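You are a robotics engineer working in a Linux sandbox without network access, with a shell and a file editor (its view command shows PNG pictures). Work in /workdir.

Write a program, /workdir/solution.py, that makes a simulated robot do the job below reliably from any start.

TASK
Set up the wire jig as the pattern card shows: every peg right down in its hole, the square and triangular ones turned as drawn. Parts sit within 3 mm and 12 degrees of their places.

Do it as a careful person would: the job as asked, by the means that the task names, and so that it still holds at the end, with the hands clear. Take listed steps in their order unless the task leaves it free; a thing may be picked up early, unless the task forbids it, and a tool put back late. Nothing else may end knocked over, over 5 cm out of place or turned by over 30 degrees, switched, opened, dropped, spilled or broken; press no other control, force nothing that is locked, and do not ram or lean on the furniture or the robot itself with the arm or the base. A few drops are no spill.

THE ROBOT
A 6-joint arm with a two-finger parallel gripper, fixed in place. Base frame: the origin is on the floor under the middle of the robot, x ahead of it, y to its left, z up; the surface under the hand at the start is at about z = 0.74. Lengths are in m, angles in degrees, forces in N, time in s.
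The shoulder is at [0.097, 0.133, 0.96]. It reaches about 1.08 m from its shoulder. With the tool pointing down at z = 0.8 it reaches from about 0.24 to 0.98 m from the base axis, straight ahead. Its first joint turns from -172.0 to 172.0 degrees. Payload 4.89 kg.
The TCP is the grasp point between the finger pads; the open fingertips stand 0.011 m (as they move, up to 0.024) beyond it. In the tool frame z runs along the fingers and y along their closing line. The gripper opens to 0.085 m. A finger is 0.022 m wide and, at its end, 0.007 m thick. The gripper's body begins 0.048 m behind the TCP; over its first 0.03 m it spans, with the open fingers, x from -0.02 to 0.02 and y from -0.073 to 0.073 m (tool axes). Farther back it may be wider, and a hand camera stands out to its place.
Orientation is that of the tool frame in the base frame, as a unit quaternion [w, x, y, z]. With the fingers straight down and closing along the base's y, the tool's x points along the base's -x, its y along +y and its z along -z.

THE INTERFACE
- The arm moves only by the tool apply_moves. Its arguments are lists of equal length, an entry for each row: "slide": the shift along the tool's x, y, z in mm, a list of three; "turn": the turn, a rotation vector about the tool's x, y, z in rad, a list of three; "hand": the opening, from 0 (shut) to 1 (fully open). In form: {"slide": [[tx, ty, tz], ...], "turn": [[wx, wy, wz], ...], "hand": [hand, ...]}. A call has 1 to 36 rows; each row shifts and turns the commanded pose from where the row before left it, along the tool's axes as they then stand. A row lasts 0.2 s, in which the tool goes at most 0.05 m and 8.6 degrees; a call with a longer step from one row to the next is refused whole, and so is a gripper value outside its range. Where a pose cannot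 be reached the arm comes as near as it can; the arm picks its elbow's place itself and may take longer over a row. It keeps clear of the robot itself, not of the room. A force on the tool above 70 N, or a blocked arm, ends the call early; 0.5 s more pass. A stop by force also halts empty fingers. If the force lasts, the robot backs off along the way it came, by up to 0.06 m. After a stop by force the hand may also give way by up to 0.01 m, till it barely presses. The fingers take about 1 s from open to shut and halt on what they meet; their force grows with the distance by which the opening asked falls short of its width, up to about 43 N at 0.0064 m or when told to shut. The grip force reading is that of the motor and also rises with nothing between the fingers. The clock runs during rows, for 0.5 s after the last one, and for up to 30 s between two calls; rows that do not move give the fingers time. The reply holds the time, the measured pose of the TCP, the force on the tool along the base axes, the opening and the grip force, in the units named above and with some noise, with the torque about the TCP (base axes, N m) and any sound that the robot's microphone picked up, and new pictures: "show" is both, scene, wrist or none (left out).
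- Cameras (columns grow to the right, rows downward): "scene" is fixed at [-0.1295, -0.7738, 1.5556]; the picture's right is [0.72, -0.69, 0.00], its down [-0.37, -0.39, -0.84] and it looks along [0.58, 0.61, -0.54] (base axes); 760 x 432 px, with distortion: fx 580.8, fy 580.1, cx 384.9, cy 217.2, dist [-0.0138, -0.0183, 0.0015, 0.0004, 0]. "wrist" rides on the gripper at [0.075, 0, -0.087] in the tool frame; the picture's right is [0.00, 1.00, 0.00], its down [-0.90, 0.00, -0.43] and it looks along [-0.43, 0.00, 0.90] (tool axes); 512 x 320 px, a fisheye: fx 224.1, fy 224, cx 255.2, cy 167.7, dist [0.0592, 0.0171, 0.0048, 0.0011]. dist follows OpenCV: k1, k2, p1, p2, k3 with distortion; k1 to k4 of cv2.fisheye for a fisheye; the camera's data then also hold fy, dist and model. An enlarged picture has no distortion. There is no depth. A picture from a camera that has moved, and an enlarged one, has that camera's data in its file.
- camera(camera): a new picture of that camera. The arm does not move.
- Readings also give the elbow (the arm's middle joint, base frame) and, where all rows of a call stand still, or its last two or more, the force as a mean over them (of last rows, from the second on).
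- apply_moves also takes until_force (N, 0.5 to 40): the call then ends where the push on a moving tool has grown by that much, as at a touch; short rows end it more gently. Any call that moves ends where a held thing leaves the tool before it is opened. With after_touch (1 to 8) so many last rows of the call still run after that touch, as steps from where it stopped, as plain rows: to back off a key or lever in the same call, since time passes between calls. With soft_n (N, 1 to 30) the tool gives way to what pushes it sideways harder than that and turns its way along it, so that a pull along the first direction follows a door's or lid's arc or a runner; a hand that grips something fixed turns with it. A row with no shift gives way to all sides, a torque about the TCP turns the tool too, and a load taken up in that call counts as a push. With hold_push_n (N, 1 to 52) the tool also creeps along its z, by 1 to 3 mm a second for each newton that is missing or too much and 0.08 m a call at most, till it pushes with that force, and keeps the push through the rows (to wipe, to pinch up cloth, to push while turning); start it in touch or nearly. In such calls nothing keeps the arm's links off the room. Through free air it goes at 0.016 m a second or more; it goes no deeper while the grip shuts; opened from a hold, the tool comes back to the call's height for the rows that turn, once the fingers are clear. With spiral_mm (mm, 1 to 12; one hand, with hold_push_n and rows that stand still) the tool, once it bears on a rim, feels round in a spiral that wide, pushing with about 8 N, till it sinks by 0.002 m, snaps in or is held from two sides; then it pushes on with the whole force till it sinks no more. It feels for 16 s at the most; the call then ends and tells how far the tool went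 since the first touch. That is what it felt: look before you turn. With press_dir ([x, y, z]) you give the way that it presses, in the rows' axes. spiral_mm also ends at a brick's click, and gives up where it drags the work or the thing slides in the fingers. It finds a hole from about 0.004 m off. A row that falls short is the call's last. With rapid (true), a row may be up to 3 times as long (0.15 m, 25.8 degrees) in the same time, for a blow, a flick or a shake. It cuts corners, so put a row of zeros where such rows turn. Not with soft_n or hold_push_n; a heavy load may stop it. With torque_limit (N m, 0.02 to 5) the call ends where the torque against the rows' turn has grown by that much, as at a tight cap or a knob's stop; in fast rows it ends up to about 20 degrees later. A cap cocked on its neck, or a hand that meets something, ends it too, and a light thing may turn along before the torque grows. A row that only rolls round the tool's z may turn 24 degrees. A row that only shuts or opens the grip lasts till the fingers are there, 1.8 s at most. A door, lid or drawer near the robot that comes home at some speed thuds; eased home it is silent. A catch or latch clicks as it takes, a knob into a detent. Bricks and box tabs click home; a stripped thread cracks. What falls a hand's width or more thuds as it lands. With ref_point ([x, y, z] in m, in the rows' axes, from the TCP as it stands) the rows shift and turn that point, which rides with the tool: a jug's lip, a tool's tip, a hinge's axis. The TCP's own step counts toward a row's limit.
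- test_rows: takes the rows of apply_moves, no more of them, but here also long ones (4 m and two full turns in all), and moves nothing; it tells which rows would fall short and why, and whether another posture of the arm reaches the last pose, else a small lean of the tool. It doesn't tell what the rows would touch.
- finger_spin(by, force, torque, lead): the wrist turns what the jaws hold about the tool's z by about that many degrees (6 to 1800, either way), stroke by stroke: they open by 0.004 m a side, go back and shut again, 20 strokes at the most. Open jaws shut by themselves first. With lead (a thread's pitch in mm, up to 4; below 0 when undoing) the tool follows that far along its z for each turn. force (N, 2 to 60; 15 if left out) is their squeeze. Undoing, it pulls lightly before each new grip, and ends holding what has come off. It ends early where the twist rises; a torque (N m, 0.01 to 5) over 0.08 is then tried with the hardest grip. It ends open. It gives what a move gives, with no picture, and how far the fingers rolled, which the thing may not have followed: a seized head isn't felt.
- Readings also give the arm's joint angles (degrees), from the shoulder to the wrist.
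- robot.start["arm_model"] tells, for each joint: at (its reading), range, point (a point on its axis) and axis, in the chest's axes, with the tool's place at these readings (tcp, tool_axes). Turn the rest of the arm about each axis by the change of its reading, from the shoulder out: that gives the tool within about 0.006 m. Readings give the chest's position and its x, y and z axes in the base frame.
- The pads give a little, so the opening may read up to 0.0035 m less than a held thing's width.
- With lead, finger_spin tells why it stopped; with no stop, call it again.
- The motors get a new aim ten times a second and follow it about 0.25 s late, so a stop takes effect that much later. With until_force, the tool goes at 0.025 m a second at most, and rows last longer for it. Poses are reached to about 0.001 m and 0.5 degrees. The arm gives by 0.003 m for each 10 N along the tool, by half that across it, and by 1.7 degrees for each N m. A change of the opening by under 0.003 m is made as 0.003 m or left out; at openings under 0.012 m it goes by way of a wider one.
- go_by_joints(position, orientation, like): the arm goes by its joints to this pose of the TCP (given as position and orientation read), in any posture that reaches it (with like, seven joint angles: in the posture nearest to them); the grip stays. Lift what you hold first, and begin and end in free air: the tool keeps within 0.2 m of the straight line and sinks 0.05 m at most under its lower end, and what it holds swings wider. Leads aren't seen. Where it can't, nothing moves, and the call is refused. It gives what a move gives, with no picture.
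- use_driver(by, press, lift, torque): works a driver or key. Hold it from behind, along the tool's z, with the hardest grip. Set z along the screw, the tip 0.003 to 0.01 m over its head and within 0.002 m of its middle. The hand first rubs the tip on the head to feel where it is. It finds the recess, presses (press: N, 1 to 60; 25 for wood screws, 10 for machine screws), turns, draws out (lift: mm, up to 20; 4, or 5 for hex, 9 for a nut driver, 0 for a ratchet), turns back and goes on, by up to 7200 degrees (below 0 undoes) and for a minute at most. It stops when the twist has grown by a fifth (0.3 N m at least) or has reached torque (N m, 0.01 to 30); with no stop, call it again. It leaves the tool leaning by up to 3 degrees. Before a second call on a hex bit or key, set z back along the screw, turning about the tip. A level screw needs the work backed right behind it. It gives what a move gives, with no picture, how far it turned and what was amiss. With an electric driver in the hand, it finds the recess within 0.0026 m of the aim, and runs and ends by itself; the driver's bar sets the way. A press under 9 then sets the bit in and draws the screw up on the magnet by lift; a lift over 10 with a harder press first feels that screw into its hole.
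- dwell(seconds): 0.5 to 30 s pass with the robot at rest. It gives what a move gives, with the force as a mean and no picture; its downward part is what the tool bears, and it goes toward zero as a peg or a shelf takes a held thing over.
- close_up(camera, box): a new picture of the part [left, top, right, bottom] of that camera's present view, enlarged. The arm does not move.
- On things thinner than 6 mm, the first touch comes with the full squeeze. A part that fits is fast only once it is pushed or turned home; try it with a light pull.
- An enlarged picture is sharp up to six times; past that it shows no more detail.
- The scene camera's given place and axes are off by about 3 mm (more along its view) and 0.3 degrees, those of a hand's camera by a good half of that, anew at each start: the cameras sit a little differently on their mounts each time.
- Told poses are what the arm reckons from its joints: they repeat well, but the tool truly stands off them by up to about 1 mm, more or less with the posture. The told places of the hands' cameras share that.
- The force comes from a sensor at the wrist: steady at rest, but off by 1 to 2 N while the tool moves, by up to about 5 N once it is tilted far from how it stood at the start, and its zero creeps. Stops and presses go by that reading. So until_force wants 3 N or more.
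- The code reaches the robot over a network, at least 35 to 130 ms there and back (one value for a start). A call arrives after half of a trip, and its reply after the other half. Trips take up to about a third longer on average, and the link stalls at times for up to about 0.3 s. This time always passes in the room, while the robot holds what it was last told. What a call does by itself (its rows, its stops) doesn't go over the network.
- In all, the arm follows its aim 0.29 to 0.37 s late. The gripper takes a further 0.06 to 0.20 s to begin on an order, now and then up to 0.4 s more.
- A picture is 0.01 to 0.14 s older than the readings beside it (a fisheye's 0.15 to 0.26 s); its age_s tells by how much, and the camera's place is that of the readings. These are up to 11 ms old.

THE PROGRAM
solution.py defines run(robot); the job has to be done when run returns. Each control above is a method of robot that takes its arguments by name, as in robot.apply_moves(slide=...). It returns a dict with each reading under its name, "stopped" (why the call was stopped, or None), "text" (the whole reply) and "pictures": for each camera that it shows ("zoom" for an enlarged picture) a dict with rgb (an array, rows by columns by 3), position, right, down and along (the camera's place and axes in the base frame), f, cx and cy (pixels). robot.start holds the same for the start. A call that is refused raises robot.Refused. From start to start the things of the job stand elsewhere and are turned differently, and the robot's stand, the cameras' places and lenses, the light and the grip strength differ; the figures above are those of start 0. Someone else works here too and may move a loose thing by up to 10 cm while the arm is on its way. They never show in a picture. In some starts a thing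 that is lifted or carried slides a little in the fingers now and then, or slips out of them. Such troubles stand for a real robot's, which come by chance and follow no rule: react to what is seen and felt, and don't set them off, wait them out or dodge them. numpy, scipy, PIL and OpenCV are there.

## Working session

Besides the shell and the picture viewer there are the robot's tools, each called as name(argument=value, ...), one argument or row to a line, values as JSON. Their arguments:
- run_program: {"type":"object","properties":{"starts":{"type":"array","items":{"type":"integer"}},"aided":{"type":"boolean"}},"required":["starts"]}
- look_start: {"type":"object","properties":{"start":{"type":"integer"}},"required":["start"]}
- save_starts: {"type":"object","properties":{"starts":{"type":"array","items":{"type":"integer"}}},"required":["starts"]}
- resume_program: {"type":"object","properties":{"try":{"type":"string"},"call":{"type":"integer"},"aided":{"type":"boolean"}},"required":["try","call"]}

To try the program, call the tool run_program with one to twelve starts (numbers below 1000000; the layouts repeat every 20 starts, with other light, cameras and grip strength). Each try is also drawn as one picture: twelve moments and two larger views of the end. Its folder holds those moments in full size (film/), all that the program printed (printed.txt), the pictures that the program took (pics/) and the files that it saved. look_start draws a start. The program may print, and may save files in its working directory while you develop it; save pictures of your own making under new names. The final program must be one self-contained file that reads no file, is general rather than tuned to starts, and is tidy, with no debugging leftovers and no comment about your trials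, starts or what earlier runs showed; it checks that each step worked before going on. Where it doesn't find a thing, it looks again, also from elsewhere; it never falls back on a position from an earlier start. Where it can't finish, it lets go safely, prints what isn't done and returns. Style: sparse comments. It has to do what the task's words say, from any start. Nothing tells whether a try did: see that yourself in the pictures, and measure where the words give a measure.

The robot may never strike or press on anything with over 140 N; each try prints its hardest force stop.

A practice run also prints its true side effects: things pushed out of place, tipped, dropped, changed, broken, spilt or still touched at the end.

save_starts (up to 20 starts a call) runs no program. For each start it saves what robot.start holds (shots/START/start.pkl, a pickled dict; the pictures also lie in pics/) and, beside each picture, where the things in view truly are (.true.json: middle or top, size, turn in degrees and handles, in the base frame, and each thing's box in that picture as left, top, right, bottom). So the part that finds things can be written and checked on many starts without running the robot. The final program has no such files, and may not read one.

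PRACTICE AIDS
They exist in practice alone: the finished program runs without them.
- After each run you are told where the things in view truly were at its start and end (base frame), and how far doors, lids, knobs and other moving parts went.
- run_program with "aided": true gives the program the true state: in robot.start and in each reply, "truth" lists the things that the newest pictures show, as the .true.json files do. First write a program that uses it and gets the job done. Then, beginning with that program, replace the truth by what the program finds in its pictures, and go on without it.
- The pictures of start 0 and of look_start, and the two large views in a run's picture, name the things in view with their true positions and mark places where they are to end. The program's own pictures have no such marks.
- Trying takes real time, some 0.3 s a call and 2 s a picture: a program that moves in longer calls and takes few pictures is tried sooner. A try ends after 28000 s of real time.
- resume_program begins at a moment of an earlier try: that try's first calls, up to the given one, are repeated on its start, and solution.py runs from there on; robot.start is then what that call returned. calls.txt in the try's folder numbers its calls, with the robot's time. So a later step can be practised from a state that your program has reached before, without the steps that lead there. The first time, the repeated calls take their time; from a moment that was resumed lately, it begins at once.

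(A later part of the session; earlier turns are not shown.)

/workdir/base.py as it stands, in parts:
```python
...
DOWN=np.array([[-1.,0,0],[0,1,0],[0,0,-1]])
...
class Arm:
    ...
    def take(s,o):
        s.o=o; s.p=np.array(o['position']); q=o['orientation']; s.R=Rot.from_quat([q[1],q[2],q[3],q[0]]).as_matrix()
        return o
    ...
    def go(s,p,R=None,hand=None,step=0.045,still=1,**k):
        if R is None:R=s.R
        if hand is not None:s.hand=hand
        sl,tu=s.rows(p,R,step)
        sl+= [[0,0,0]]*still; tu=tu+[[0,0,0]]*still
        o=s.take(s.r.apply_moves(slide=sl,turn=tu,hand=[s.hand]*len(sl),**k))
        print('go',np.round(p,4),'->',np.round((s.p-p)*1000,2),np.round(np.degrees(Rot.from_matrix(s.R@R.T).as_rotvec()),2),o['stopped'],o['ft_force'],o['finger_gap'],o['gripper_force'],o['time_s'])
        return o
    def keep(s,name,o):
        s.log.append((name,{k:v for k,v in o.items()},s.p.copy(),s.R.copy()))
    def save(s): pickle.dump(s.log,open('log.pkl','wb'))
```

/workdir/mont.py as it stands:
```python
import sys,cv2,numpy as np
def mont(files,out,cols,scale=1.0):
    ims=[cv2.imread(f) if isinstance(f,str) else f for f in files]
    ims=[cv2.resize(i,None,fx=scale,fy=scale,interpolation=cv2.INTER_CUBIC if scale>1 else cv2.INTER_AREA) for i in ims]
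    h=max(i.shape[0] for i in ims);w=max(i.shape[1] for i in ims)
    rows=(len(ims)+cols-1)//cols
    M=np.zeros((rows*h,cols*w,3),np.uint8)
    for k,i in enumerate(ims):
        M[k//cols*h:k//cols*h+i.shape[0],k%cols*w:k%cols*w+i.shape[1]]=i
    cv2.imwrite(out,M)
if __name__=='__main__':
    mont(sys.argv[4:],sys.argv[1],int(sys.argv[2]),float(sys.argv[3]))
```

run_program(
  starts=[17],
  aided=true,
)

```text
start 17: the program ran to its end; ended at 22 s after 20 calls; force stops 0; side effects: none; picture: runs/002_start17/film.png
truly, at the start (base frame, m): large round peg middle [0.675, -0.21, 0.769], turned -90.0 degrees; medium round peg middle [0.675, 0.18, 0.769], turned -90.0 degrees; medium round peg middle [0.776, -0.163, 0.761], turned -83.0 degrees; medium round peg middle [0.62, 0.28, 0.769], turned -90.0 degrees; square peg middle [0.62, 0.18, 0.769], turned -45.0 degrees; square peg middle [0.683, -0.329, 0.767], turned 156.0 degrees; triangular peg middle [0.672, 0.229, 0.769], turned -60.0 degrees; small round peg middle [0.648, -0.112, 0.758], turned 2.0 degrees; small round peg middle [0.73, 0.18, 0.769], turned -90.0 degrees; small round peg middle [0.62, -0.21, 0.769], turned -90.0 degrees; small round peg middle [0.62, 0.23, 0.769], turned -90.0 degrees; small round peg middle [0.73, -0.21, 0.769], turned -90.0 degrees; small round peg middle [0.675, 0.28, 0.769], turned -90.0 degrees; steel peg plate middle [0.675, 0.01, 0.76], turned -90.0 degrees; grey project board middle [0.675, 0.01, 0.752], turned -90.0 degrees
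truly, at the end (base frame, m): large round peg middle [0.675, -0.21, 0.769], turned -90.0 degrees; medium round peg middle [0.675, 0.18, 0.769], turned -90.0 degrees; medium round peg middle [0.776, -0.163, 0.761], turned -83.0 degrees; medium round peg middle [0.62, 0.28, 0.769], turned -90.0 degrees; square peg middle [0.62, 0.18, 0.769], turned -45.0 degrees; square peg middle [0.683, -0.329, 0.767], turned 156.0 degrees; triangular peg middle [0.672, 0.229, 0.769], turned -60.0 degrees; small round peg middle [0.648, -0.112, 0.758], turned 2.0 degrees; small round peg middle [0.73, 0.18, 0.769], turned -90.0 degrees; small round peg middle [0.62, -0.21, 0.769], turned -90.0 degrees; small round peg middle [0.62, 0.23, 0.769], turned -90.0 degrees; small round peg middle [0.73, -0.21, 0.769], turned -90.0 degrees; small round peg middle [0.675, 0.28, 0.769], turned -90.0 degrees; steel peg plate middle [0.675, 0.01, 0.76], turned -90.0 degrees; grey project board middle [0.675, 0.01, 0.752], turned -90.0 degrees; pattern card middle [0.947, 0.01, 0.873], turned -90.0 degrees
<class 'list'>
go [0.675 0.01  0.86 ] -> [-0.3 -0.5  0.2] [ 0.   -0.11  0.11] None [0.0, -0.4, 0.4] 0.0852 0.1 2.2
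time_s: 2.2
position: [0.6747, 0.0095, 0.8602]
orientation: [0.001, -0.001, 1.0, 0.0]
ft_force: [0.0, -0.4, 0.4]
wrist_torque: [0.05, 0.0, 0.01]
finger_gap: 0.0852
gripper_force: 0.1
joint angles: [-11.7, 26.3, 0.0, 101.2, 127.6, 90.0, -11.8]
elbow: [0.2461, -0.0308, 1.341]
joints allow a turn about the tool's z of: [180.0, -160.0]
chest position: [0.0001, 0.0, 0.9602]
chest axes: [[1.0, 0.0, 0.0], [0.0, 1.0, 0.0], [0.0, 0.0, 1.0]]
1.70 times; it has an f, cx and cy of its own
{'position': array([0.5991, 0.0103, 0.9471]), 'right': array([-6.0e-04,  1.0e+00, -1.6e-03]), 'down': array([0.9009, 0.0013, 0.4339]), 'along': array([ 0.4339, -0.0012, -0.9009]), 'f': 381.1, 'cx': 253.9, 'cy': 273.0, 'age_s': 0.171, 'rgb': (512, 512, 3)}
{'position': array([0.5992, 0.0102, 0.947 ]), 'right': array([-7.0e-04,  1.0e+00, -1.5e-03]), 'down': array([0.9009, 0.0013, 0.4339]), 'along': array([ 0.4339, -0.0011, -0.9009]), 'f': 1414.3, 'cx': 250.6, 'cy': 273.1, 'age_s': 0.175, 'rgb': (512, 512, 3)}
go [0.6747 0.0095 0.86  ] -> [ 0.3 -0.4  0.1] [ 0.   -0.11  0.11] None [0.1, -0.4, -0.1] 0.0852 0.1 3.5
go [ 0.675 -0.21   0.835] -> [-1.   0.4  0. ] [-0.11  0.34 -0.34] None [-0.2, 0.8, 0.2] 0.0852 0.1 5.4
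go [ 0.674  -0.2096  0.86  ] -> [-0.4 -0.1  0.3] [ 0.11 -0.23  0.11] None [-0.2, -0.4, -0.3] 0.0852 0.2 6.6
go [ 0.776 -0.163  0.835] -> [-0.3  0.8 -0.4] [0.11 0.23 0.11] None [0.3, 0.0, -0.5] 0.0852 0.1 8.1
go [ 0.7757 -0.1622  0.86  ] -> [ 0.7 -0.8  0. ] [-0.34 -0.11 -0.34] None [0.3, 0.5, -0.5] 0.0852 0.1 9.2
go [ 0.683 -0.329  0.835] -> [-0.1 -0.3 -0.7] [0.34 0.11 0.11] None [0.5, 0.2, -0.4] 0.0852 0.1 11.2
go [ 0.6829 -0.3293  0.86  ] -> [-0.3  0.2  0.3] [-0.23 -0.11  0.11] None [0.3, -0.6, -0.7] 0.0852 0.1 12.3
go [0.672 0.229 0.835] -> [0.1 0.1 1. ] [-0.11 -0.11  0.11] None [0.1, -0.4, -0.4] 0.0852 0.1 15.8
go [0.6721 0.2291 0.86  ] -> [ 0.3 -0.2  0.2] [0.34 0.23 0.11] None [-0.2, -0.1, -0.6] 0.0852 0.0 17.0
go [ 0.648 -0.112  0.835] -> [-1.4  0.   0.2] [ 0.23 -0.23 -0.34] None [0.3, 0.2, 0.1] 0.0852 0.0 19.5
go [0.655 0.01  0.95 ] -> [-0.4  0.9 -0.1] [-0.22  0.2  -0.07] None [1.8, 1.2, 0.2] 0.0852 0.1 21.5
```

```bash
cd /workdir; ls -R runs | head -80; cat runs/002_start17/calls.txt | cut -c1-200; python3 mont.py v/a.png 4 1 $(ls runs/002_start17/pics/*zoom*.png)
```

```text
runs:
002_start17

runs/002_start17:
calls.txt
film
film.png
log.pkl
pics
printed.txt
solution.py

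runs/002_start17/film:
00_0s.png
01_0s.png
02_2s.png
03_2s.png
04_8s.png
05_8s.png
06_16s.png
07_16s.png
08_21s.png
09_21s.png
10_22s.png
11_22s.png

runs/002_start17/pics:
000_scene.json
000_scene.png
000_wrist.json
000_wrist.png
001_scene.json
001_scene.png
001_wrist.json
001_wrist.png
002_zoom.json
002_zoom.png
003_zoom.json
003_zoom.png
005_wrist.json
005_wrist.png
006_zoom.json
006_zoom.png
008_wrist.json
008_wrist.png
010_zoom.json
010_zoom.png
012_wrist.json
012_wrist.png
013_zoom.json
013_zoom.png
015_wrist.json
015_wrist.png
017_zoom.json
017_zoom.png
019_wrist.json
019_wrist.png
020_zoom.json
020_zoom.png
021_scene.json
021_scene.png
021_wrist.json
021_wrist.png
022_zoom.json
022_zoom.png
1 2.2 s apply_moves
2 2.3 s close_up
3 2.4 s close_up
4 3.5 s apply_moves
5 5.4 s apply_moves
6 5.5 s close_up
7 6.6 s apply_moves
8 8.1 s apply_moves
9 8.1 s close_up
10 9.2 s apply_moves
11 11.2 s apply_moves
12 11.2 s close_up
13 12.3 s apply_moves
14 15.8 s apply_moves
15 15.9 s close_up
16 17.0 s apply_moves
17 19.5 s apply_moves
18 19.6 s close_up
19 21.5 s apply_moves
20 21.6 s close_up
```

View /workdir/v/a.png

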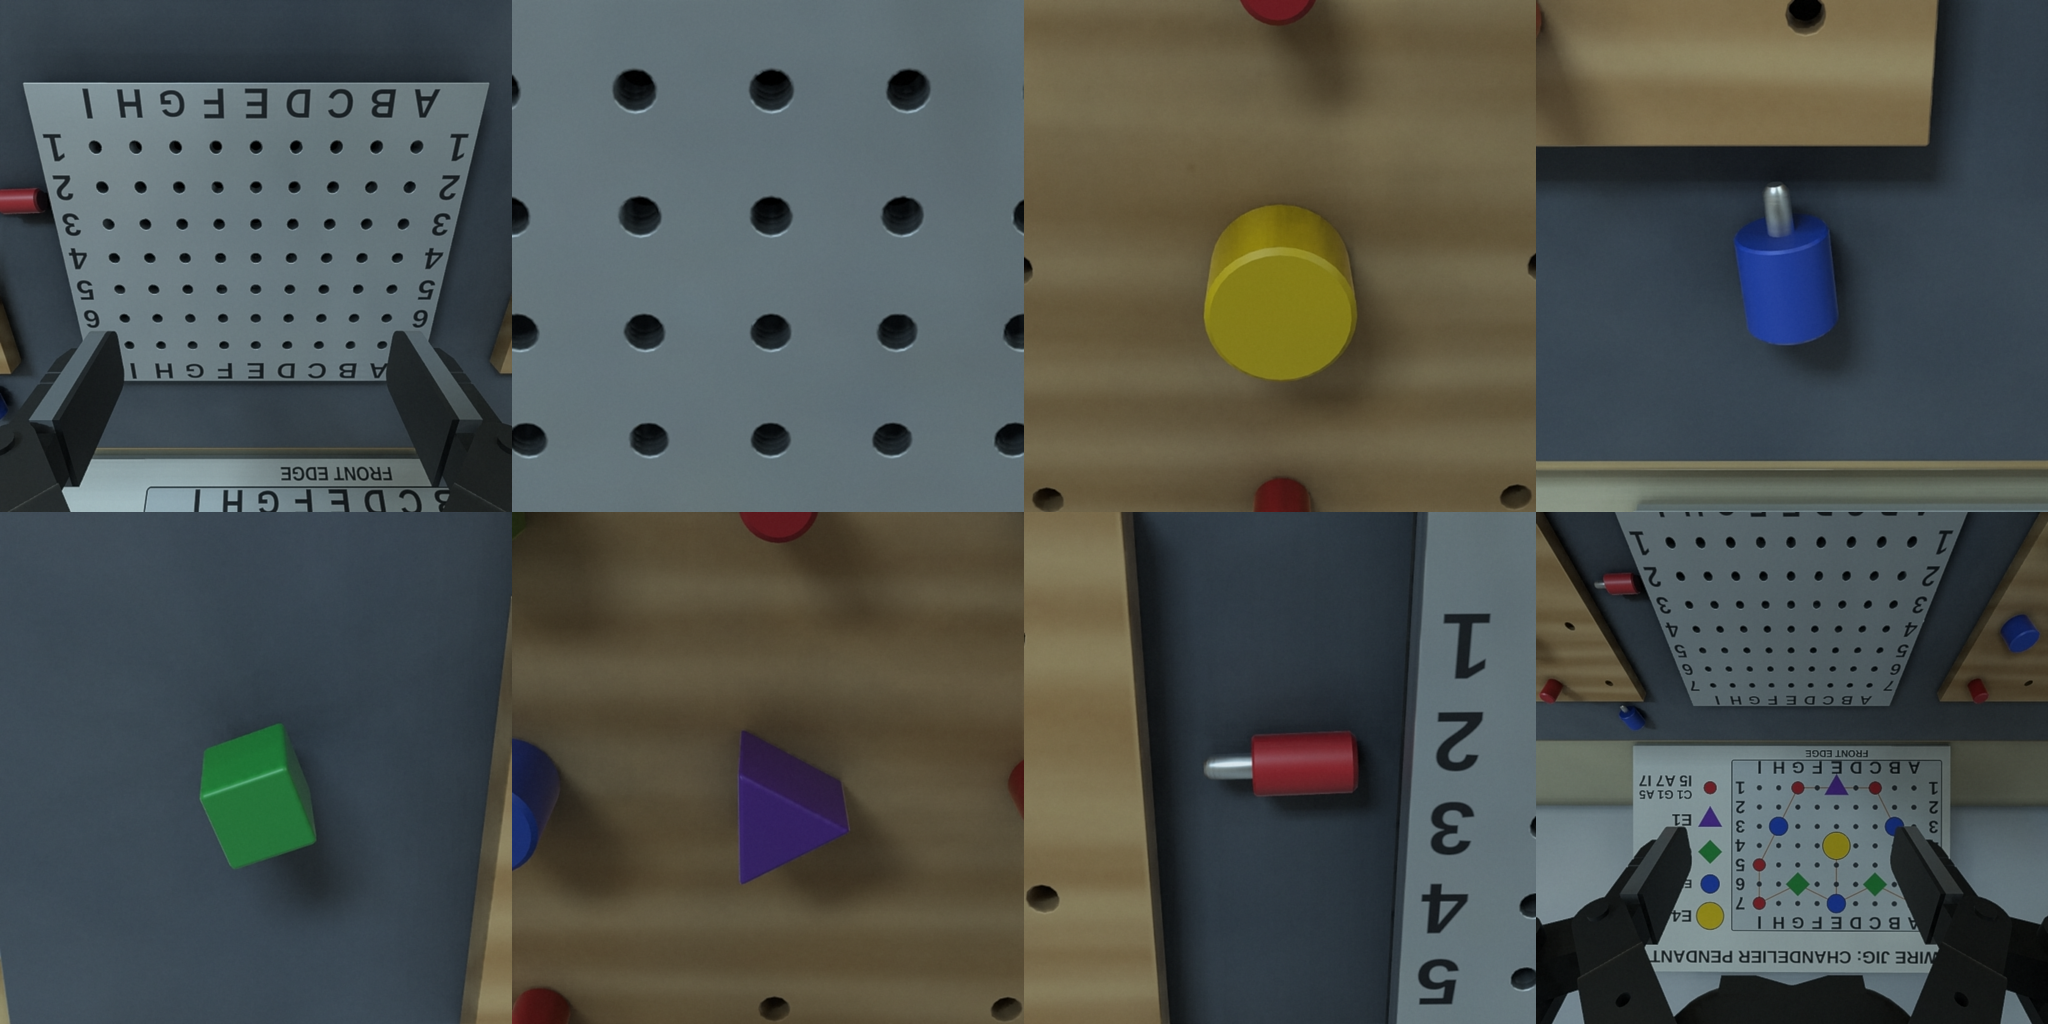

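View /workdir/runs/002_start17/film.png

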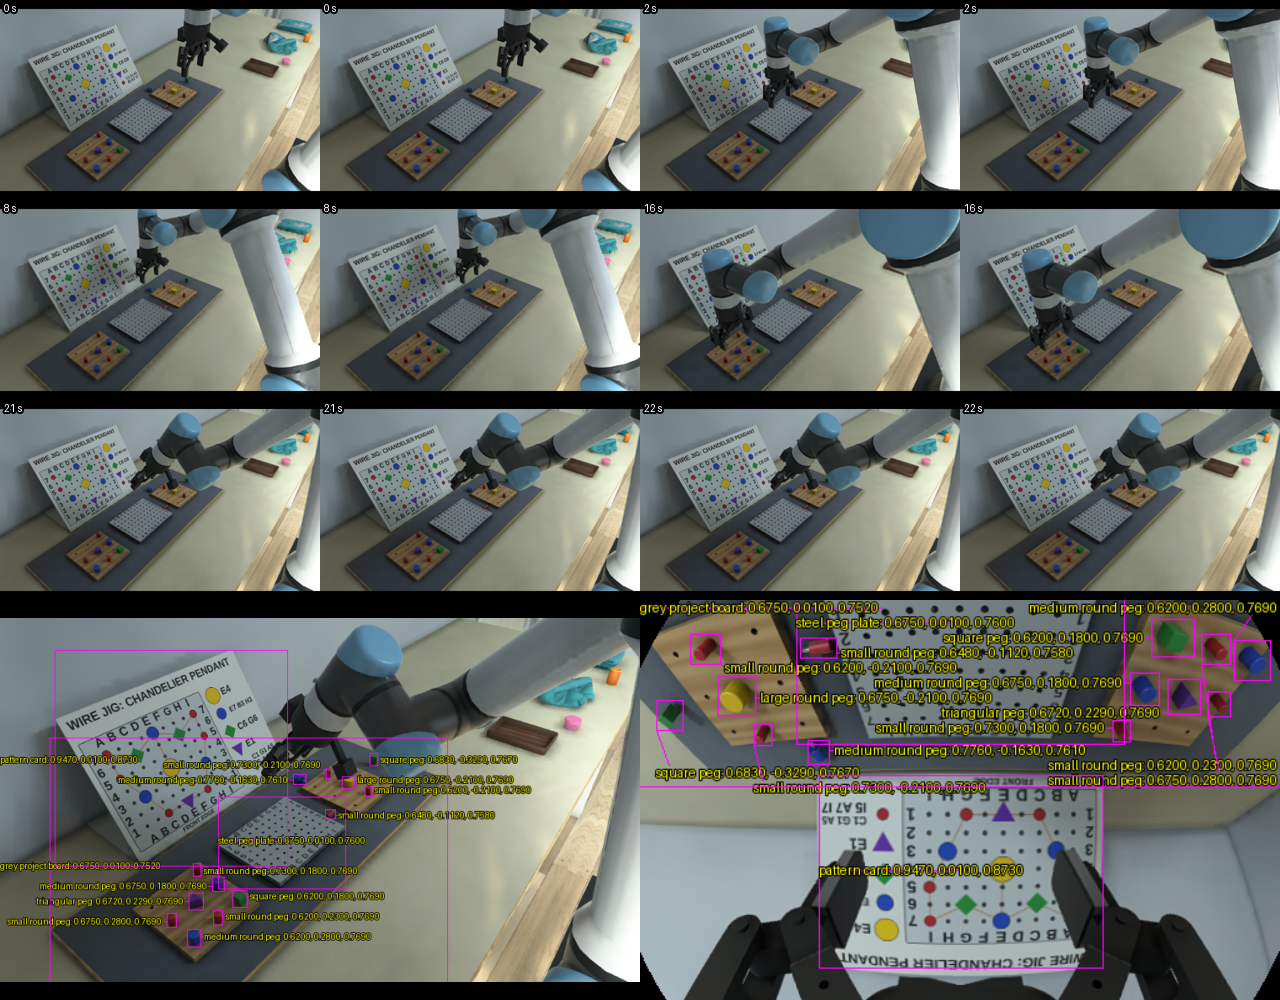

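```bash
cd /workdir; cat base.py > solution.py; cat >> solution.py <<'E'
def run(robot):
    a=Arm(robot)
    T=robot.start['truth']
    pl=np.array([t for t in T if 'plate' in t['name']][0]['centre'])
    o=a.go([pl[0],pl[1],0.86],DOWN)
    def raw(sl,n=1,tu=(0,0,0),**k):
        o=a.take(robot.apply_moves(slide=[list(sl)]+[[0,0,0]]*(n-1),turn=[list(tu)]+[[0,0,0]]*(n-1),hand=[a.hand]*n,**k))
        print('raw',sl,tu,n,o['position'],o['orientation'],o['ft_force'],o['time_s'],o['stopped'])
        return o
    for i in range(4): raw((0,0,0))
    for i in range(6): raw((0.3,0,0))
    for i in range(6): raw((-0.3,0,0))
    for i in range(6): raw((0,0.3,0))
    for i in range(6): raw((0,-0.3,0))
    for i in range(3): raw((0,0,10)); raw((0,0,-10))
    for i in range(3): raw((30,0,0)); raw((-30,0,0))
    for i in range(3): raw((0,30,0),3); raw((0,-30,0),3)
    # fingertip reach by opening
    for h in (0,0.15,0.25,0.35,0.5,0.75):
        a.go([pl[0]-0.12,pl[1],0.785],DOWN,hand=h,still=6)
        o=a.go([pl[0]-0.12,pl[1],0.76],DOWN,still=0,step=0.002,until_force=4)
        print('touch',h,o['position'],o['ft_force'],o['finger_gap'])
        raw((0,0,0),3)
        raw((0,0,-1),3)
    print(o['text'])
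    a.go([pl[0]-0.12,pl[1],0.85],DOWN,hand=0.4)
    for k,(nm,hole) in enumerate([('large',(0,0)),('small',(-3,2)),('tri',(-3,0))]):
        t=[t for t in T if nm in t['name'] and t['centre'][2]>0.768][0]; c=t['centre']
        R=DOWN
        w={'large':0.026,'small':0.012,'tri':0.020}[nm]
        if nm=='tri': c=[0.675,0.23+0.003]
        o=a.go([c[0],c[1],0.84],R,hand=(w+0.014)/0.085)
        o=a.go([c[0],c[1],0.793],R,show='wrist'); a.keep('pre',o)
        o=robot.close_up(camera='wrist',box=[206,160,306,260]); a.keep('z',o)
        o=a.go(a.p,R,hand=0,still=3)
        o=robot.close_up(camera='wrist',box=[206,160,306,260]); a.keep('z',o)
        o=a.go(a.p+[0,0,0.004],R)
        o=a.go(a.p+[0,0,0.004],R)
        o=a.go([c[0],c[1],0.84],R)
        x,y=pl[0]+hole[0]*0.018,pl[1]+hole[1]*0.018+(0.003 if nm=='tri' else 0)
        o=a.go([x,y,0.84],R)
        o=a.go([x,y,0.812],R,show='both'); a.keep('hover',o)
        o=robot.close_up(camera='wrist',box=[206,160,306,260]); a.keep('z',o)
        for j in range(9):
            o=raw((0,0,2),3,until_force=10)
            if o['stopped'] or o['ft_force'][2]>8: break
        o=robot.close_up(camera='wrist',box=[206,160,306,260]); a.keep('z',o)
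        o=a.go(a.p,R,hand=(w+0.01)/0.085,still=3)
        o=a.go([x,y,0.84],R,show='wrist')
        print([t for t in o['truth'] if nm in t['name']])
    a.save()
E
```

```text
(no output)
```

run_program(
  starts=[17],
  aided=true,
)

```text
start 17: the program ran to its end; ended at 163 s after 137 calls; force stops 0; side effects: none; picture: runs/003_start17/film.png
truly, at the start (base frame, m): large round peg middle [0.675, -0.21, 0.769], turned -90.0 degrees; medium round peg middle [0.675, 0.18, 0.769], turned -90.0 degrees; medium round peg middle [0.776, -0.163, 0.761], turned -83.0 degrees; medium round peg middle [0.62, 0.28, 0.769], turned -90.0 degrees; square peg middle [0.62, 0.18, 0.769], turned -45.0 degrees; square peg middle [0.683, -0.329, 0.767], turned 156.0 degrees; triangular peg middle [0.672, 0.229, 0.769], turned -60.0 degrees; small round peg middle [0.648, -0.112, 0.758], turned 2.0 degrees; small round peg middle [0.73, 0.18, 0.769], turned -90.0 degrees; small round peg middle [0.62, -0.21, 0.769], turned -90.0 degrees; small round peg middle [0.62, 0.23, 0.769], turned -90.0 degrees; small round peg middle [0.73, -0.21, 0.769], turned -90.0 degrees; small round peg middle [0.675, 0.28, 0.769], turned -90.0 degrees; steel peg plate middle [0.675, 0.01, 0.76], turned -90.0 degrees; grey project board middle [0.675, 0.01, 0.752], turned -90.0 degrees
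truly, at the end (base frame, m): large round peg middle [0.675, 0.01, 0.773], turned -91.0 degrees; medium round peg middle [0.675, 0.18, 0.769], turned -90.0 degrees; medium round peg middle [0.62, 0.28, 0.769], turned -90.0 degrees; square peg middle [0.62, 0.18, 0.769], turned -45.0 degrees; square peg middle [0.683, -0.329, 0.767], turned 156.0 degrees; triangular peg middle [0.618, 0.008, 0.773], turned -60.0 degrees; small round peg middle [0.648, -0.112, 0.758], turned 2.0 degrees; small round peg middle [0.621, 0.046, 0.773], turned -90.0 degrees; small round peg middle [0.62, -0.21, 0.769], turned -90.0 degrees; small round peg middle [0.62, 0.23, 0.769], turned -90.0 degrees; small round peg middle [0.73, -0.21, 0.769], turned -90.0 degrees; small round peg middle [0.675, 0.28, 0.769], turned -90.0 degrees; steel peg plate middle [0.675, 0.01, 0.76], turned -90.0 degrees; grey project board middle [0.675, 0.01, 0.752], turned -90.0 degrees; pattern card middle [0.947, 0.01, 0.873], turned -90.0 degrees
 'size': [0.012, 0.012, 0.03], 'yaw': -90.0, 'tilt': 0, 'foot_top_z': [0.754, 0.784]}, {'name': 'small round peg', 'centre': [0.73, -0.21, 0.769], 'size': [0.012, 0.012, 0.03], 'yaw': -90.0, 'tilt': 0, 'foot_top_z': [0.754, 0.784]}, {'name': 'small round peg', 'centre': [0.675, 0.28, 0.769], 'size': [0.012, 0.012, 0.03], 'yaw': -90.0, 'tilt': 0, 'foot_top_z': [0.754, 0.784]}]
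go [0.675 0.233 0.84 ] -> [-0.2  0.9 -0.5] [-0.11 -0.11  0.11] None [0.3, -0.2, 0.0] 0.0336 0.1 137.6
go [0.675 0.233 0.793] -> [-0.1 -0.5 -0.1] [-0.11  0.11  0.11] None [0.6, -0.1, 0.3] 0.0336 0.3 138.9
go [0.6749 0.2325 0.7929] -> [0.2 0.7 0.4] [ 0.23  0.11 -0.34] None [0.0, 2.0, 0.3] 0.0197 31.2 140.4
go [0.6751 0.2332 0.7973] -> [-0.2 -0.1 -0.9] [ 0.11 -0.23  0.11] None [0.9, 4.4, -1.6] 0.0197 30.7 141.6
go [0.6749 0.2331 0.8004] -> [-0.2  0.  -0.2] [0.11 0.23 0.23] None [1.5, 4.5, -1.8] 0.0197 30.9 142.7
go [0.675 0.233 0.84 ] -> [-0.3 -0.4  0.7] [-0.34  0.   -0.34] None [0.1, 0.1, -0.4] 0.0197 30.4 143.8
go [0.621 0.013 0.84 ] -> [ 1.4 -0.   0.3] [ 0.   -0.11  0.23] None [0.0, 0.2, 0.5] 0.0197 30.9 145.9
go [0.621 0.013 0.812] -> [-0.2  0.2 -0.2] [ 0.   -0.11  0.23] None [0.3, -0.1, 0.0] 0.0197 30.6 147.0
raw (0, 0, 2) (0, 0, 0) 3 [0.6208, 0.0129, 0.81] [0.001, -0.002, 1.0, 0.0] [0.4, -0.1, 1.0] 148.4 None
raw (0, 0, 2) (0, 0, 0) 3 [0.6208, 0.0133, 0.808] [0.001, -0.002, 1.0, 0.0] [-0.2, -0.1, 0.1] 149.7 None
raw (0, 0, 2) (0, 0, 0) 3 [0.6209, 0.0132, 0.8059] [0.001, -0.002, 1.0, 0.0] [0.3, -0.6, -0.3] 151.2 None
raw (0, 0, 2) (0, 0, 0) 3 [0.6209, 0.0133, 0.8039] [0.002, -0.002, 1.0, 0.001] [0.6, 0.2, 0.1] 152.6 None
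raw (0, 0, 2) (0, 0, 0) 3 [0.6209, 0.0133, 0.8019] [0.001, -0.002, 1.0, 0.0] [0.1, 0.1, -0.4] 153.9 None
raw (0, 0, 2) (0, 0, 0) 3 [0.6209, 0.0133, 0.7997] [0.001, -0.002, 1.0, 0.0] [-0.1, -0.3, 0.0] 155.2 None
raw (0, 0, 2) (0, 0, 0) 3 [0.6206, 0.0133, 0.7983] [0.003, -0.003, 1.0, 0.002] [2.0, 1.4, 0.6] 156.5 None
raw (0, 0, 2) (0, 0, 0) 3 [0.6206, 0.0135, 0.7968] [0.001, -0.002, 1.0, 0.0] [0.9, 0.0, 2.5] 157.8 None
raw (0, 0, 2) (0, 0, 0) 3 [0.6207, 0.0135, 0.7967] [0.001, -0.002, 1.0, -0.001] [-0.1, 0.3, 7.8] 159.2 None
go [0.6207 0.0135 0.7967] -> [ 0.1 -0.4 -2.8] [ 0.   -0.11 -0.34] None [0.8, -1.2, 0.5] 0.03 0.0 161.2
go [0.621 0.013 0.84 ] -> [-0.2 -0.3  0.2] [0.11 0.46 0.23] None [0.1, -0.4, -0.2] 0.0305 0.0 162.5
[{'name': 'triangular peg', 'centre': [0.618, 0.008, 0.773], 'size': [0.023, 0.02, 0.03], 'yaw': -60.0, 'tilt': 0, 'foot_top_z': [0.758, 0.788]}]
```

```bash
cd /workdir; cut -c1-170 runs/003_start17/printed.txt | head -140;  python3 mont.py v/a.png 4 1 $(ls runs/003_start17/pics/*zoom*.png)
```

```text
go [0.675 0.01  0.86 ] -> [-0.3 -0.5  0.2] [ 0.   -0.11  0.11] None [0.0, -0.4, 0.4] 0.0852 0.1 2.2
raw (0, 0, 0) (0, 0, 0) 1 [0.6751, 0.0091, 0.8601] [0.001, -0.001, 1.0, 0.0] [0.2, -0.3, 0.2] 3.1 None
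raw (0, 0, 0) (0, 0, 0) 1 [0.675, 0.0091, 0.8601] [0.001, -0.001, 1.0, 0.0] [0.2, -0.5, -0.1] 4.0 None
raw (0, 0, 0) (0, 0, 0) 1 [0.6751, 0.0091, 0.8601] [0.001, -0.001, 1.0, 0.0] [0.3, -0.4, -0.2] 5.0 None
raw (0, 0, 0) (0, 0, 0) 1 [0.675, 0.0091, 0.8601] [0.001, -0.001, 1.0, 0.0] [0.2, -0.4, 0.1] 5.8 None
raw (0.3, 0, 0) (0, 0, 0) 1 [0.675, 0.0091, 0.8601] [0.001, -0.001, 1.0, 0.0] [0.1, -0.4, 0.0] 6.7 None
raw (0.3, 0, 0) (0, 0, 0) 1 [0.6751, 0.0091, 0.8601] [0.001, -0.001, 1.0, 0.0] [0.2, -0.2, 0.1] 7.7 None
raw (0.3, 0, 0) (0, 0, 0) 1 [0.6744, 0.0099, 0.8601] [0.001, -0.001, 1.0, 0.0] [0.1, -0.6, -0.2] 8.6 None
raw (0.3, 0, 0) (0, 0, 0) 1 [0.6736, 0.0094, 0.8602] [0.001, -0.001, 1.0, 0.0] [0.0, -0.1, 0.0] 9.4 None
raw (0.3, 0, 0) (0, 0, 0) 1 [0.6736, 0.0094, 0.8601] [0.001, -0.001, 1.0, 0.0] [0.3, 0.0, 0.0] 10.3 None
raw (0.3, 0, 0) (0, 0, 0) 1 [0.6736, 0.0094, 0.8601] [0.001, -0.001, 1.0, 0.0] [0.0, -0.2, -0.1] 11.2 None
raw (-0.3, 0, 0) (0, 0, 0) 1 [0.6736, 0.0094, 0.8601] [0.001, -0.001, 1.0, 0.0] [0.1, -0.2, -0.1] 12.2 None
raw (-0.3, 0, 0) (0, 0, 0) 1 [0.6736, 0.0094, 0.8601] [0.001, -0.001, 1.0, 0.0] [0.1, -0.1, 0.1] 13.1 None
raw (-0.3, 0, 0) (0, 0, 0) 1 [0.6736, 0.0094, 0.8601] [0.001, -0.001, 1.0, 0.0] [0.1, -0.1, -0.3] 14.0 None
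raw (-0.3, 0, 0) (0, 0, 0) 1 [0.6745, 0.0101, 0.8599] [0.001, -0.001, 1.0, 0.0] [0.0, 0.0, 0.1] 14.9 None
raw (-0.3, 0, 0) (0, 0, 0) 1 [0.6748, 0.0092, 0.8598] [0.001, -0.001, 1.0, 0.0] [0.4, -0.3, -0.5] 15.8 None
raw (-0.3, 0, 0) (0, 0, 0) 1 [0.6747, 0.0092, 0.8598] [0.001, -0.001, 1.0, 0.0] [0.3, 0.0, -0.4] 16.6 None
raw (0, 0.3, 0) (0, 0, 0) 1 [0.6748, 0.0092, 0.8598] [0.001, -0.001, 1.0, 0.0] [0.1, -0.2, -0.3] 17.6 None
raw (0, 0.3, 0) (0, 0, 0) 1 [0.6745, 0.01, 0.86] [0.001, -0.001, 1.0, 0.0] [0.5, 0.1, -0.3] 18.4 None
raw (0, 0.3, 0) (0, 0, 0) 1 [0.6751, 0.0104, 0.8601] [0.001, -0.001, 1.0, 0.0] [0.4, 0.0, -0.2] 19.3 None
raw (0, 0.3, 0) (0, 0, 0) 1 [0.675, 0.0103, 0.8602] [0.001, -0.001, 1.0, 0.0] [0.4, -0.2, -0.3] 20.2 None
raw (0, 0.3, 0) (0, 0, 0) 1 [0.675, 0.0103, 0.8602] [0.001, -0.001, 1.0, 0.0] [0.4, -0.3, -0.3] 21.1 None
raw (0, 0.3, 0) (0, 0, 0) 1 [0.6746, 0.0113, 0.8601] [0.001, -0.001, 1.0, 0.0] [0.1, -0.1, 0.3] 22.0 None
raw (0, -0.3, 0) (0, 0, 0) 1 [0.6746, 0.0113, 0.8601] [0.001, -0.001, 1.0, 0.0] [0.1, -0.2, 0.1] 22.9 None
raw (0, -0.3, 0) (0, 0, 0) 1 [0.6751, 0.0105, 0.8601] [0.001, -0.001, 1.0, 0.0] [0.8, -0.6, -0.1] 23.8 None
raw (0, -0.3, 0) (0, 0, 0) 1 [0.6751, 0.0105, 0.8602] [0.001, -0.001, 1.0, 0.0] [0.4, -0.3, 0.1] 24.7 None
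raw (0, -0.3, 0) (0, 0, 0) 1 [0.6751, 0.0105, 0.8602] [0.001, -0.001, 1.0, 0.0] [0.7, -0.5, 0.0] 25.6 None
raw (0, -0.3, 0) (0, 0, 0) 1 [0.6751, 0.0105, 0.8602] [0.001, -0.001, 1.0, 0.0] [0.8, -0.6, -0.1] 26.5 None
raw (0, -0.3, 0) (0, 0, 0) 1 [0.6748, 0.0093, 0.8602] [0.001, -0.001, 1.0, 0.0] [0.8, 0.0, 0.5] 27.4 None
raw (0, 0, 10) (0, 0, 0) 1 [0.6747, 0.0094, 0.8497] [0.001, -0.001, 1.0, 0.0] [0.5, -0.3, -0.3] 28.3 None
raw (0, 0, -10) (0, 0, 0) 1 [0.6749, 0.0094, 0.8605] [0.002, -0.001, 1.0, 0.0] [0.1, 0.2, -0.3] 29.2 None
raw (0, 0, 10) (0, 0, 0) 1 [0.6748, 0.0094, 0.8503] [0.001, -0.001, 1.0, 0.0] [0.8, 0.5, 0.6] 30.1 None
raw (0, 0, -10) (0, 0, 0) 1 [0.6747, 0.0096, 0.8605] [0.001, -0.001, 1.0, 0.0] [0.1, 0.1, 0.1] 31.1 None
raw (0, 0, 10) (0, 0, 0) 1 [0.6746, 0.0092, 0.8504] [0.001, -0.001, 1.0, 0.0] [0.3, -0.2, -0.1] 32.0 None
raw (0, 0, -10) (0, 0, 0) 1 [0.6748, 0.0094, 0.8605] [0.002, -0.001, 1.0, 0.0] [0.0, -0.1, -0.8] 32.9 None
raw (30, 0, 0) (0, 0, 0) 1 [0.6453, 0.0096, 0.8601] [0.002, -0.001, 1.0, 0.0] [0.7, 0.1, -0.1] 33.8 None
raw (-30, 0, 0) (0, 0, 0) 1 [0.6754, 0.0096, 0.86] [0.0, -0.001, 1.0, 0.0] [0.0, 0.5, -0.5] 34.7 None
raw (30, 0, 0) (0, 0, 0) 1 [0.6453, 0.0094, 0.86] [0.002, -0.001, 1.0, 0.0] [0.0, 0.2, -0.3] 35.6 None
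raw (-30, 0, 0) (0, 0, 0) 1 [0.6753, 0.0093, 0.8602] [0.0, -0.001, 1.0, 0.0] [0.1, 0.4, -0.5] 36.5 None
raw (30, 0, 0) (0, 0, 0) 1 [0.6454, 0.0096, 0.8598] [0.002, -0.001, 1.0, 0.0] [0.5, 0.1, 0.1] 37.4 None
raw (-30, 0, 0) (0, 0, 0) 1 [0.6744, 0.0094, 0.8603] [0.0, -0.001, 1.0, 0.0] [0.2, 0.8, 0.2] 38.3 None
raw (0, 30, 0) (0, 0, 0) 3 [0.6744, 0.0396, 0.8601] [0.001, -0.001, 1.0, 0.0] [0.5, -0.1, -0.3] 39.6 None
raw (0, -30, 0) (0, 0, 0) 3 [0.6748, 0.0092, 0.8602] [0.001, -0.001, 1.0, 0.0] [0.1, 0.3, -0.4] 40.9 None
raw (0, 30, 0) (0, 0, 0) 3 [0.6746, 0.0397, 0.8603] [0.001, -0.001, 1.0, 0.0] [0.1, -0.6, -0.1] 42.2 None
raw (0, -30, 0) (0, 0, 0) 3 [0.6744, 0.0095, 0.8605] [0.001, -0.001, 1.0, 0.0] [0.0, 0.8, 0.1] 43.5 None
raw (0, 30, 0) (0, 0, 0) 3 [0.6748, 0.0393, 0.8602] [0.001, -0.001, 1.0, 0.0] [-0.2, -0.9, -0.2] 44.8 None
raw (0, -30, 0) (0, 0, 0) 3 [0.6752, 0.0092, 0.8602] [0.001, -0.001, 1.0, 0.0] [0.2, 0.4, -0.6] 46.2 None
go [0.555 0.01  0.785] -> [-0.5  0.5  0.2] [0. 0. 0.] None [0.6, 0.5, -0.2] 0.0 22.5 48.9
go [0.555 0.01  0.76 ] -> [-0.9  0.6 16.8] [0. 0. 0.] stopped in row 7: the force on the tool changed by as much as was asked; the commanded pose now lies on the row's li
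touch 0 [0.5541, 0.0106, 0.7768] [0.7, 0.2, 0.5] 0.0
raw (0, 0, 0) (0, 0, 0) 3 [0.5541, 0.0106, 0.7768] [0.0, 0.0, 1.0, 0.0] [0.5, -0.1, 0.4] 52.2 None
raw (0, 0, -1) (0, 0, 0) 3 [0.5543, 0.0107, 0.7778] [0.0, 0.0, 1.0, 0.0] [0.3, 0.1, -0.2] 53.5 None
go [0.555 0.01  0.785] -> [-0.5 -0.2 -0.2] [0. 0. 0.] None [-0.1, 0.2, -0.2] 0.0127 0.0 55.5
go [0.555 0.01  0.76 ] -> [-0.4 -0.2 17. ] [0. 0. 0.] stopped in row 6: the force on the tool changed by as much as was asked; the commanded pose now lies on the row's li
touch 0.15 [0.5546, 0.0098, 0.777] [0.7, 0.0, 0.6] 0.0127
raw (0, 0, 0) (0, 0, 0) 3 [0.5546, 0.0098, 0.777] [0.0, 0.0, 1.0, 0.0] [0.5, 0.0, 0.2] 58.7 None
raw (0, 0, -1) (0, 0, 0) 3 [0.5548, 0.0099, 0.7782] [0.0, 0.0, 1.0, 0.0] [0.7, 0.3, -0.1] 60.0 None
go [0.555 0.01  0.785] -> [0.5 0.1 0. ] [0. 0. 0.] None [-0.2, 0.3, -0.1] 0.0209 0.1 62.1
go [0.555 0.01  0.76 ] -> [ 0.4  0.3 16.8] [0. 0. 0.] stopped in row 6: the force on the tool changed by as much as was asked; the commanded pose now lies on the row's li
touch 0.25 [0.5554, 0.0103, 0.7768] [1.3, -0.3, 0.4] 0.0209
raw (0, 0, 0) (0, 0, 0) 3 [0.5554, 0.0103, 0.7768] [0.0, 0.0, 1.0, 0.0] [0.9, 0.0, 0.1] 65.2 None
raw (0, 0, -1) (0, 0, 0) 3 [0.5554, 0.0102, 0.7779] [0.0, 0.0, 1.0, 0.0] [0.7, 0.1, 0.0] 66.5 None
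go [0.555 0.01  0.785] -> [ 0.1 -0.3 -0.2] [0. 0. 0.] None [0.3, -0.1, -0.6] 0.03 0.1 68.7
go [0.555 0.01  0.76 ] -> [-0.1 -0.1 16.3] [0. 0. 0.] stopped in row 7: the force on the tool changed by as much as was asked; the commanded pose now lies on the row's li
touch 0.35 [0.5549, 0.0099, 0.7763] [0.5, 0.0, 0.2] 0.03
raw (0, 0, 0) (0, 0, 0) 3 [0.5549, 0.0099, 0.7763] [0.0, 0.0, 1.0, 0.0] [0.6, 0.1, 0.0] 71.9 None
raw (0, 0, -1) (0, 0, 0) 3 [0.5547, 0.0096, 0.7774] [0.0, 0.0, 1.0, 0.0] [0.4, 0.5, -0.4] 73.2 None
go [0.555 0.01  0.785] -> [ 0.6  0.3 -0.4] [0. 0. 0.] None [-0.3, 0.0, -0.3] 0.0427 0.0 75.2
go [0.555 0.01  0.76 ] -> [ 0.7  0.6 14.7] [0. 0. 0.] stopped in row 8: the force on the tool changed by as much as was asked; the commanded pose now lies on the row's li
touch 0.5 [0.5557, 0.0106, 0.7747] [0.3, -0.1, 0.1] 0.0427
raw (0, 0, 0) (0, 0, 0) 3 [0.5557, 0.0107, 0.7747] [0.0, 0.0, 1.0, 0.0] [0.1, -0.1, 0.4] 78.7 None
raw (0, 0, -1) (0, 0, 0) 3 [0.5556, 0.0106, 0.7758] [0.0, 0.0, 1.0, 0.0] [0.4, 0.2, 0.0] 80.0 None
go [0.555 0.01  0.785] -> [-0.2 -0.3 -0.1] [0. 0. 0.] None [1.0, 0.0, -0.6] 0.0641 0.0 82.0
go [0.555 0.01  0.76 ] -> [-0.2 -0.1 10.7] [0. 0. 0.] stopped in row 10: the force on the tool changed by as much as was asked; the commanded pose now lies on the row's l
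touch 0.75 [0.5548, 0.0099, 0.7707] [0.0, -0.2, 0.6] 0.0641
raw (0, 0, 0) (0, 0, 0) 3 [0.5548, 0.0099, 0.7707] [0.0, 0.0, 1.0, 0.0] [-0.2, -0.3, 0.7] 85.9 None
raw (0, 0, -1) (0, 0, 0) 3 [0.5549, 0.0097, 0.7718] [0.0, 0.0, 1.0, 0.0] [0.3, -0.1, -0.1] 87.2 None
time_s: 84.6
position: [0.5548, 0.0099, 0.7707]
orientation: [0.0, 0.0, 1.0, 0.0]
ft_force: [0.0, -0.2, 0.6]
wrist_torque: [0.01, -0.01, 0.02]
finger_gap: 0.0641
gripper_force: 0.1
joint angles: [-14.6, 24.1, 0.0, 124.7, 148.9, 90.0, -14.5]
elbow: [0.23, -0.0369, 1.348]
joints allow a turn about the tool's z of: [190.0, -160.0]
chest position: [0.0001, 0.0, 0.9602]
chest axes: [[1.0, 0.0, 0.0], [0.0, 1.0, 0.0], [0.0, 0.0, 1.0]]
stopped in row 10: the force on the tool changed by as much as was asked; the commanded pose now lies on the row's line, as far along as the tool got
go [0.555 0.01  0.85 ] -> [ 0.  -0.3  0.3] [ 0.   -0.11  0.  ] None [1.1, -0.6, -0.1] 0.0341 0.2 88.5
go [ 0.675 -0.21   0.84 ] -> [-0.8 -0.6 -0.7] [0. 0. 0.] None [0.5, -0.2, -0.4] 0.0401 0.0 90.6
go [ 0.675 -0.21   0.793] -> [-0.5  0.6 -0.8] [0.   0.23 0.  ] None [0.5, 0.1, 0.7] 0.0401 0.0 91.9
go [ 0.6745 -0.2094  0.7922] -> [0.  0.  0.2] [0.   0.23 0.  ] None [0.1, -0.1, 1.0] 0.0259 30.7 93.5
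go [ 0.6745 -0.2094  0.7964] -> [ 0.5 -0.8  0.2] [0.   0.23 0.  ] None [0.6, 0.2, -0.6] 0.0259 30.7 94.6
go [ 0.675  -0.2102  0.8006] -> [-0.2  0.3  0. ] [-0.11 -0.46  0.  ] None [-0.5, 0.3, -0.2] 0.0259 30.8 95.7
go [ 0.675 -0.21   0.84 ] -> [ 0.2 -0.1  0.4] [ 0.23 -0.23  0.  ] None [0.8, -0.2, -0.1] 0.0259 30.9 96.8
go [0.675 0.01  0.84 ] -> [ 0.8  0.7 -0.9] [0.11 0.23 0.  ] None [0.4, -0.1, -0.5] 0.0259 31.1 98.7
go [0.675 0.01  0.812] -> [ 0.2 -0.6  0.2] [-0.34 -0.11  0.  ] None [0.4, -0.1, -0.2] 0.0259 31.0 99.8
raw (0, 0, 2) (0, 0, 0) 3 [0.6752, 0.0095, 0.8101] [0.001, 0.0, 1.0, -0.003] [0.2, 0.1, 0.1] 101.2 None
raw (0, 0, 2) (0, 0, 0) 3 [0.6751, 0.0095, 0.808] [0.001, 0.0, 1.0, -0.003] [0.3, 0.4, 0.1] 102.5 None
raw (0, 0, 2) (0, 0, 0) 3 [0.6752, 0.0094, 0.8059] [0.001, 0.0, 1.0, -0.003] [0.2, 0.0, 0.7] 103.8 None
raw (0, 0, 2) (0, 0, 0) 3 [0.6753, 0.0094, 0.8059] [0.001, 0.0, 1.0, -0.003] [-0.7, 0.1, 5.2] 105.1 None
raw (0, 0, 2) (0, 0, 0) 3 [0.6755, 0.0093, 0.8058] [0.001, 0.0, 1.0, -0.003] [-1.6, 0.1, 9.5] 106.4 None
go [0.6755 0.0093 0.8058] -> [-0.1  0.2 -3.7] [0.11 0.23 0.  ] None [0.2, 0.4, 0.0] 0.0365 0.1 108.4
go [0.675 0.01  0.84 ] -> [-0.4  0.2 -0.1] [ 0.   -0.11  0.  ] None [0.3, 0.4, -0.5] 0.0365 0.1 109.5
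[{'name': 'large round peg', 'centre': [0.675, 0.01, 0.773], 'size': [0.026, 0.026, 0.03], 'yaw': -91.0, 'tilt': 0, 'foot_top_z': [0.758, 0.788]}]
go [0.73 0.18 0.84] -> [ 0.3  0.  -0.1] [ 0.11 -0.11  0.  ] None [0.2, 0.1, 0.0] 0.0257 0.1 111.4
go [0.73  0.18  0.793] -> [ 0.  -0.4  0.4] [ 0.11 -0.11  0.  ] None [0.2, 0.2, -0.1] 0.0257 0.1 112.7
go [0.73   0.1796 0.7934] -> [0.1 0.5 0.2] [-0.11  0.34  0.  ] None [0.0, 1.6, -0.3] 0.012 30.6 114.3
go [0.7301 0.1801 0.7976] -> [-0.2 -0.2 -0.7] [-0.11 -0.34  0.  ] None [0.3, 1.3, -0.1] 0.012 30.6 115.5
go [0.7299 0.1799 0.8009] -> [ 0.3 -0.2 -0.1] [-0.11  0.34  0.  ] None [0.6, 0.0, 0.1] 0.012 30.8 116.6
go [0.73 0.18 0.84] -> [ 0.2 -0.2  0.6] [0.23 0.   0.  ] None [0.4, 0.0, -0.9] 0.012 30.9 117.7
go [0.621 0.046 0.84 ] -> [-1.   0.   0.5] [-0.23 -0.23  0.  ] None [0.4, 0.1, 0.0] 0.012 30.2 119.4
go [0.621 0.046 0.812] -> [ 0.7 -0.4 -0.4] [0.23 0.   0.  ] None [0.7, -0.2, 0.2] 0.012 30.7 120.5
raw (0, 0, 2) (0, 0, 0) 3 [0.6217, 0.0457, 0.8095] [0.0, 0.0, 1.0, 0.002] [0.5, -0.6, 0.1] 121.9 None
raw (0, 0, 2) (0, 0, 0) 3 [0.6217, 0.0459, 0.8076] [0.0, 0.0, 1.0, 0.002] [0.2, -0.1, 0.0] 123.2 None
raw (0, 0, 2) (0, 0, 0) 3 [0.6217, 0.046, 0.8056] [-0.001, 0.0, 1.0, 0.002] [-0.5, -0.3, 0.6] 124.5 None
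raw (0, 0, 2) (0, 0, 0) 3 [0.6215, 0.0459, 0.8036] [0.0, 0.0, 1.0, 0.002] [0.2, -0.4, 0.1] 125.8 None
raw (0, 0, 2) (0, 0, 0) 3 [0.6212, 0.046, 0.8014] [0.0, 0.0, 1.0, 0.002] [-0.3, 0.5, 0.0] 127.1 None
raw (0, 0, 2) (0, 0, 0) 3 [0.6213, 0.0461, 0.7997] [0.0, 0.0, 1.0, 0.002] [0.3, 0.8, 0.3] 128.4 None
raw (0, 0, 2) (0, 0, 0) 3 [0.6212, 0.046, 0.7976] [0.0, 0.0, 1.0, 0.002] [0.3, 0.1, 0.3] 129.8 None
raw (0, 0, 2) (0, 0, 0) 3 [0.6212, 0.046, 0.7975] [0.0, 0.0, 1.0, 0.001] [-0.8, 0.4, 4.8] 131.1 None
raw (0, 0, 2) (0, 0, 0) 3 [0.6213, 0.046, 0.7975] [0.0, 0.0, 1.0, 0.001] [-1.9, 0.7, 9.5] 132.3 None
go [0.6213 0.046  0.7975] -> [ 0.1  0.3 -4.1] [0.23 0.   0.11] None [0.3, 0.0, 0.8] 0.0216 0.1 134.3
go [0.621 0.046 0.84 ] -> [-0.1 -0.2  0. ] [-0.11  0.11 -0.34] None [0.3, -0.6, -0.6] 0.0216 0.1 135.7
[{'name': 'small round peg', 'centre': [0.648, -0.112, 0.758], 'size': [0.012, 0.012, 0.03], 'yaw': 2.0, 'tilt': 90, 'foot_top_z': [0.751, 0.765]}, {'name': 'small round 
go [0.675 0.233 0.84 ] -> [-0.2  0.9 -0.5] [-0.11 -0.11  0.11] None [0.3, -0.2, 0.0] 0.0336 0.1 137.6
go [0.675 0.233 0.793] -> [-0.1 -0.5 -0.1] [-0.11  0.11  0.11] None [0.6, -0.1, 0.3] 0.0336 0.3 138.9
go [0.6749 0.2325 0.7929] -> [0.2 0.7 0.4] [ 0.23  0.11 -0.34] None [0.0, 2.0, 0.3] 0.0197 31.2 140.4
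go [0.6751 0.2332 0.7973] -> [-0.2 -0.1 -0.9] [ 0.11 -0.23  0.11] None [0.9, 4.4, -1.6] 0.0197 30.7 141.6
go [0.6749 0.2331 0.8004] -> [-0.2  0.  -0.2] [0.11 0.23 0.23] None [1.5, 4.5, -1.8] 0.0197 30.9 142.7
go [0.675 0.233 0.84 ] -> [-0.3 -0.4  0.7] [-0.34  0.   -0.34] None [0.1, 0.1, -0.4] 0.0197 30.4 143.8
go [0.621 0.013 0.84 ] -> [ 1.4 -0.   0.3] [ 0.   -0.11  0.23] None [0.0, 0.2, 0.5] 0.0197 30.9 145.9
go [0.621 0.013 0.812] -> [-0.2  0.2 -0.2] [ 0.   -0.11  0.23] None [0.3, -0.1, 0.0] 0.0197 30.6 147.0
raw (0, 0, 2) (0, 0, 0) 3 [0.6208, 0.0129, 0.81] [0.001, -0.002, 1.0, 0.0] [0.4, -0.1, 1.0] 148.4 None
raw (0, 0, 2) (0, 0, 0) 3 [0.6208, 0.0133, 0.808] [0.001, -0.002, 1.0, 0.0] [-0.2, -0.1, 0.1] 149.7 None
raw (0, 0, 2) (0, 0, 0) 3 [0.6209, 0.0132, 0.8059] [0.001, -0.002, 1.0, 0.0] [0.3, -0.6, -0.3] 151.2 None
raw (0, 0, 2) (0, 0, 0) 3 [0.6209, 0.0133, 0.8039] [0.002, -0.002, 1.0, 0.001] [0.6, 0.2, 0.1] 152.6 None
raw (0, 0, 2) (0, 0, 0) 3 [0.6209, 0.0133, 0.8019] [0.001, -0.002, 1.0, 0.0] [0.1, 0.1, -0.4] 153.9 None
```

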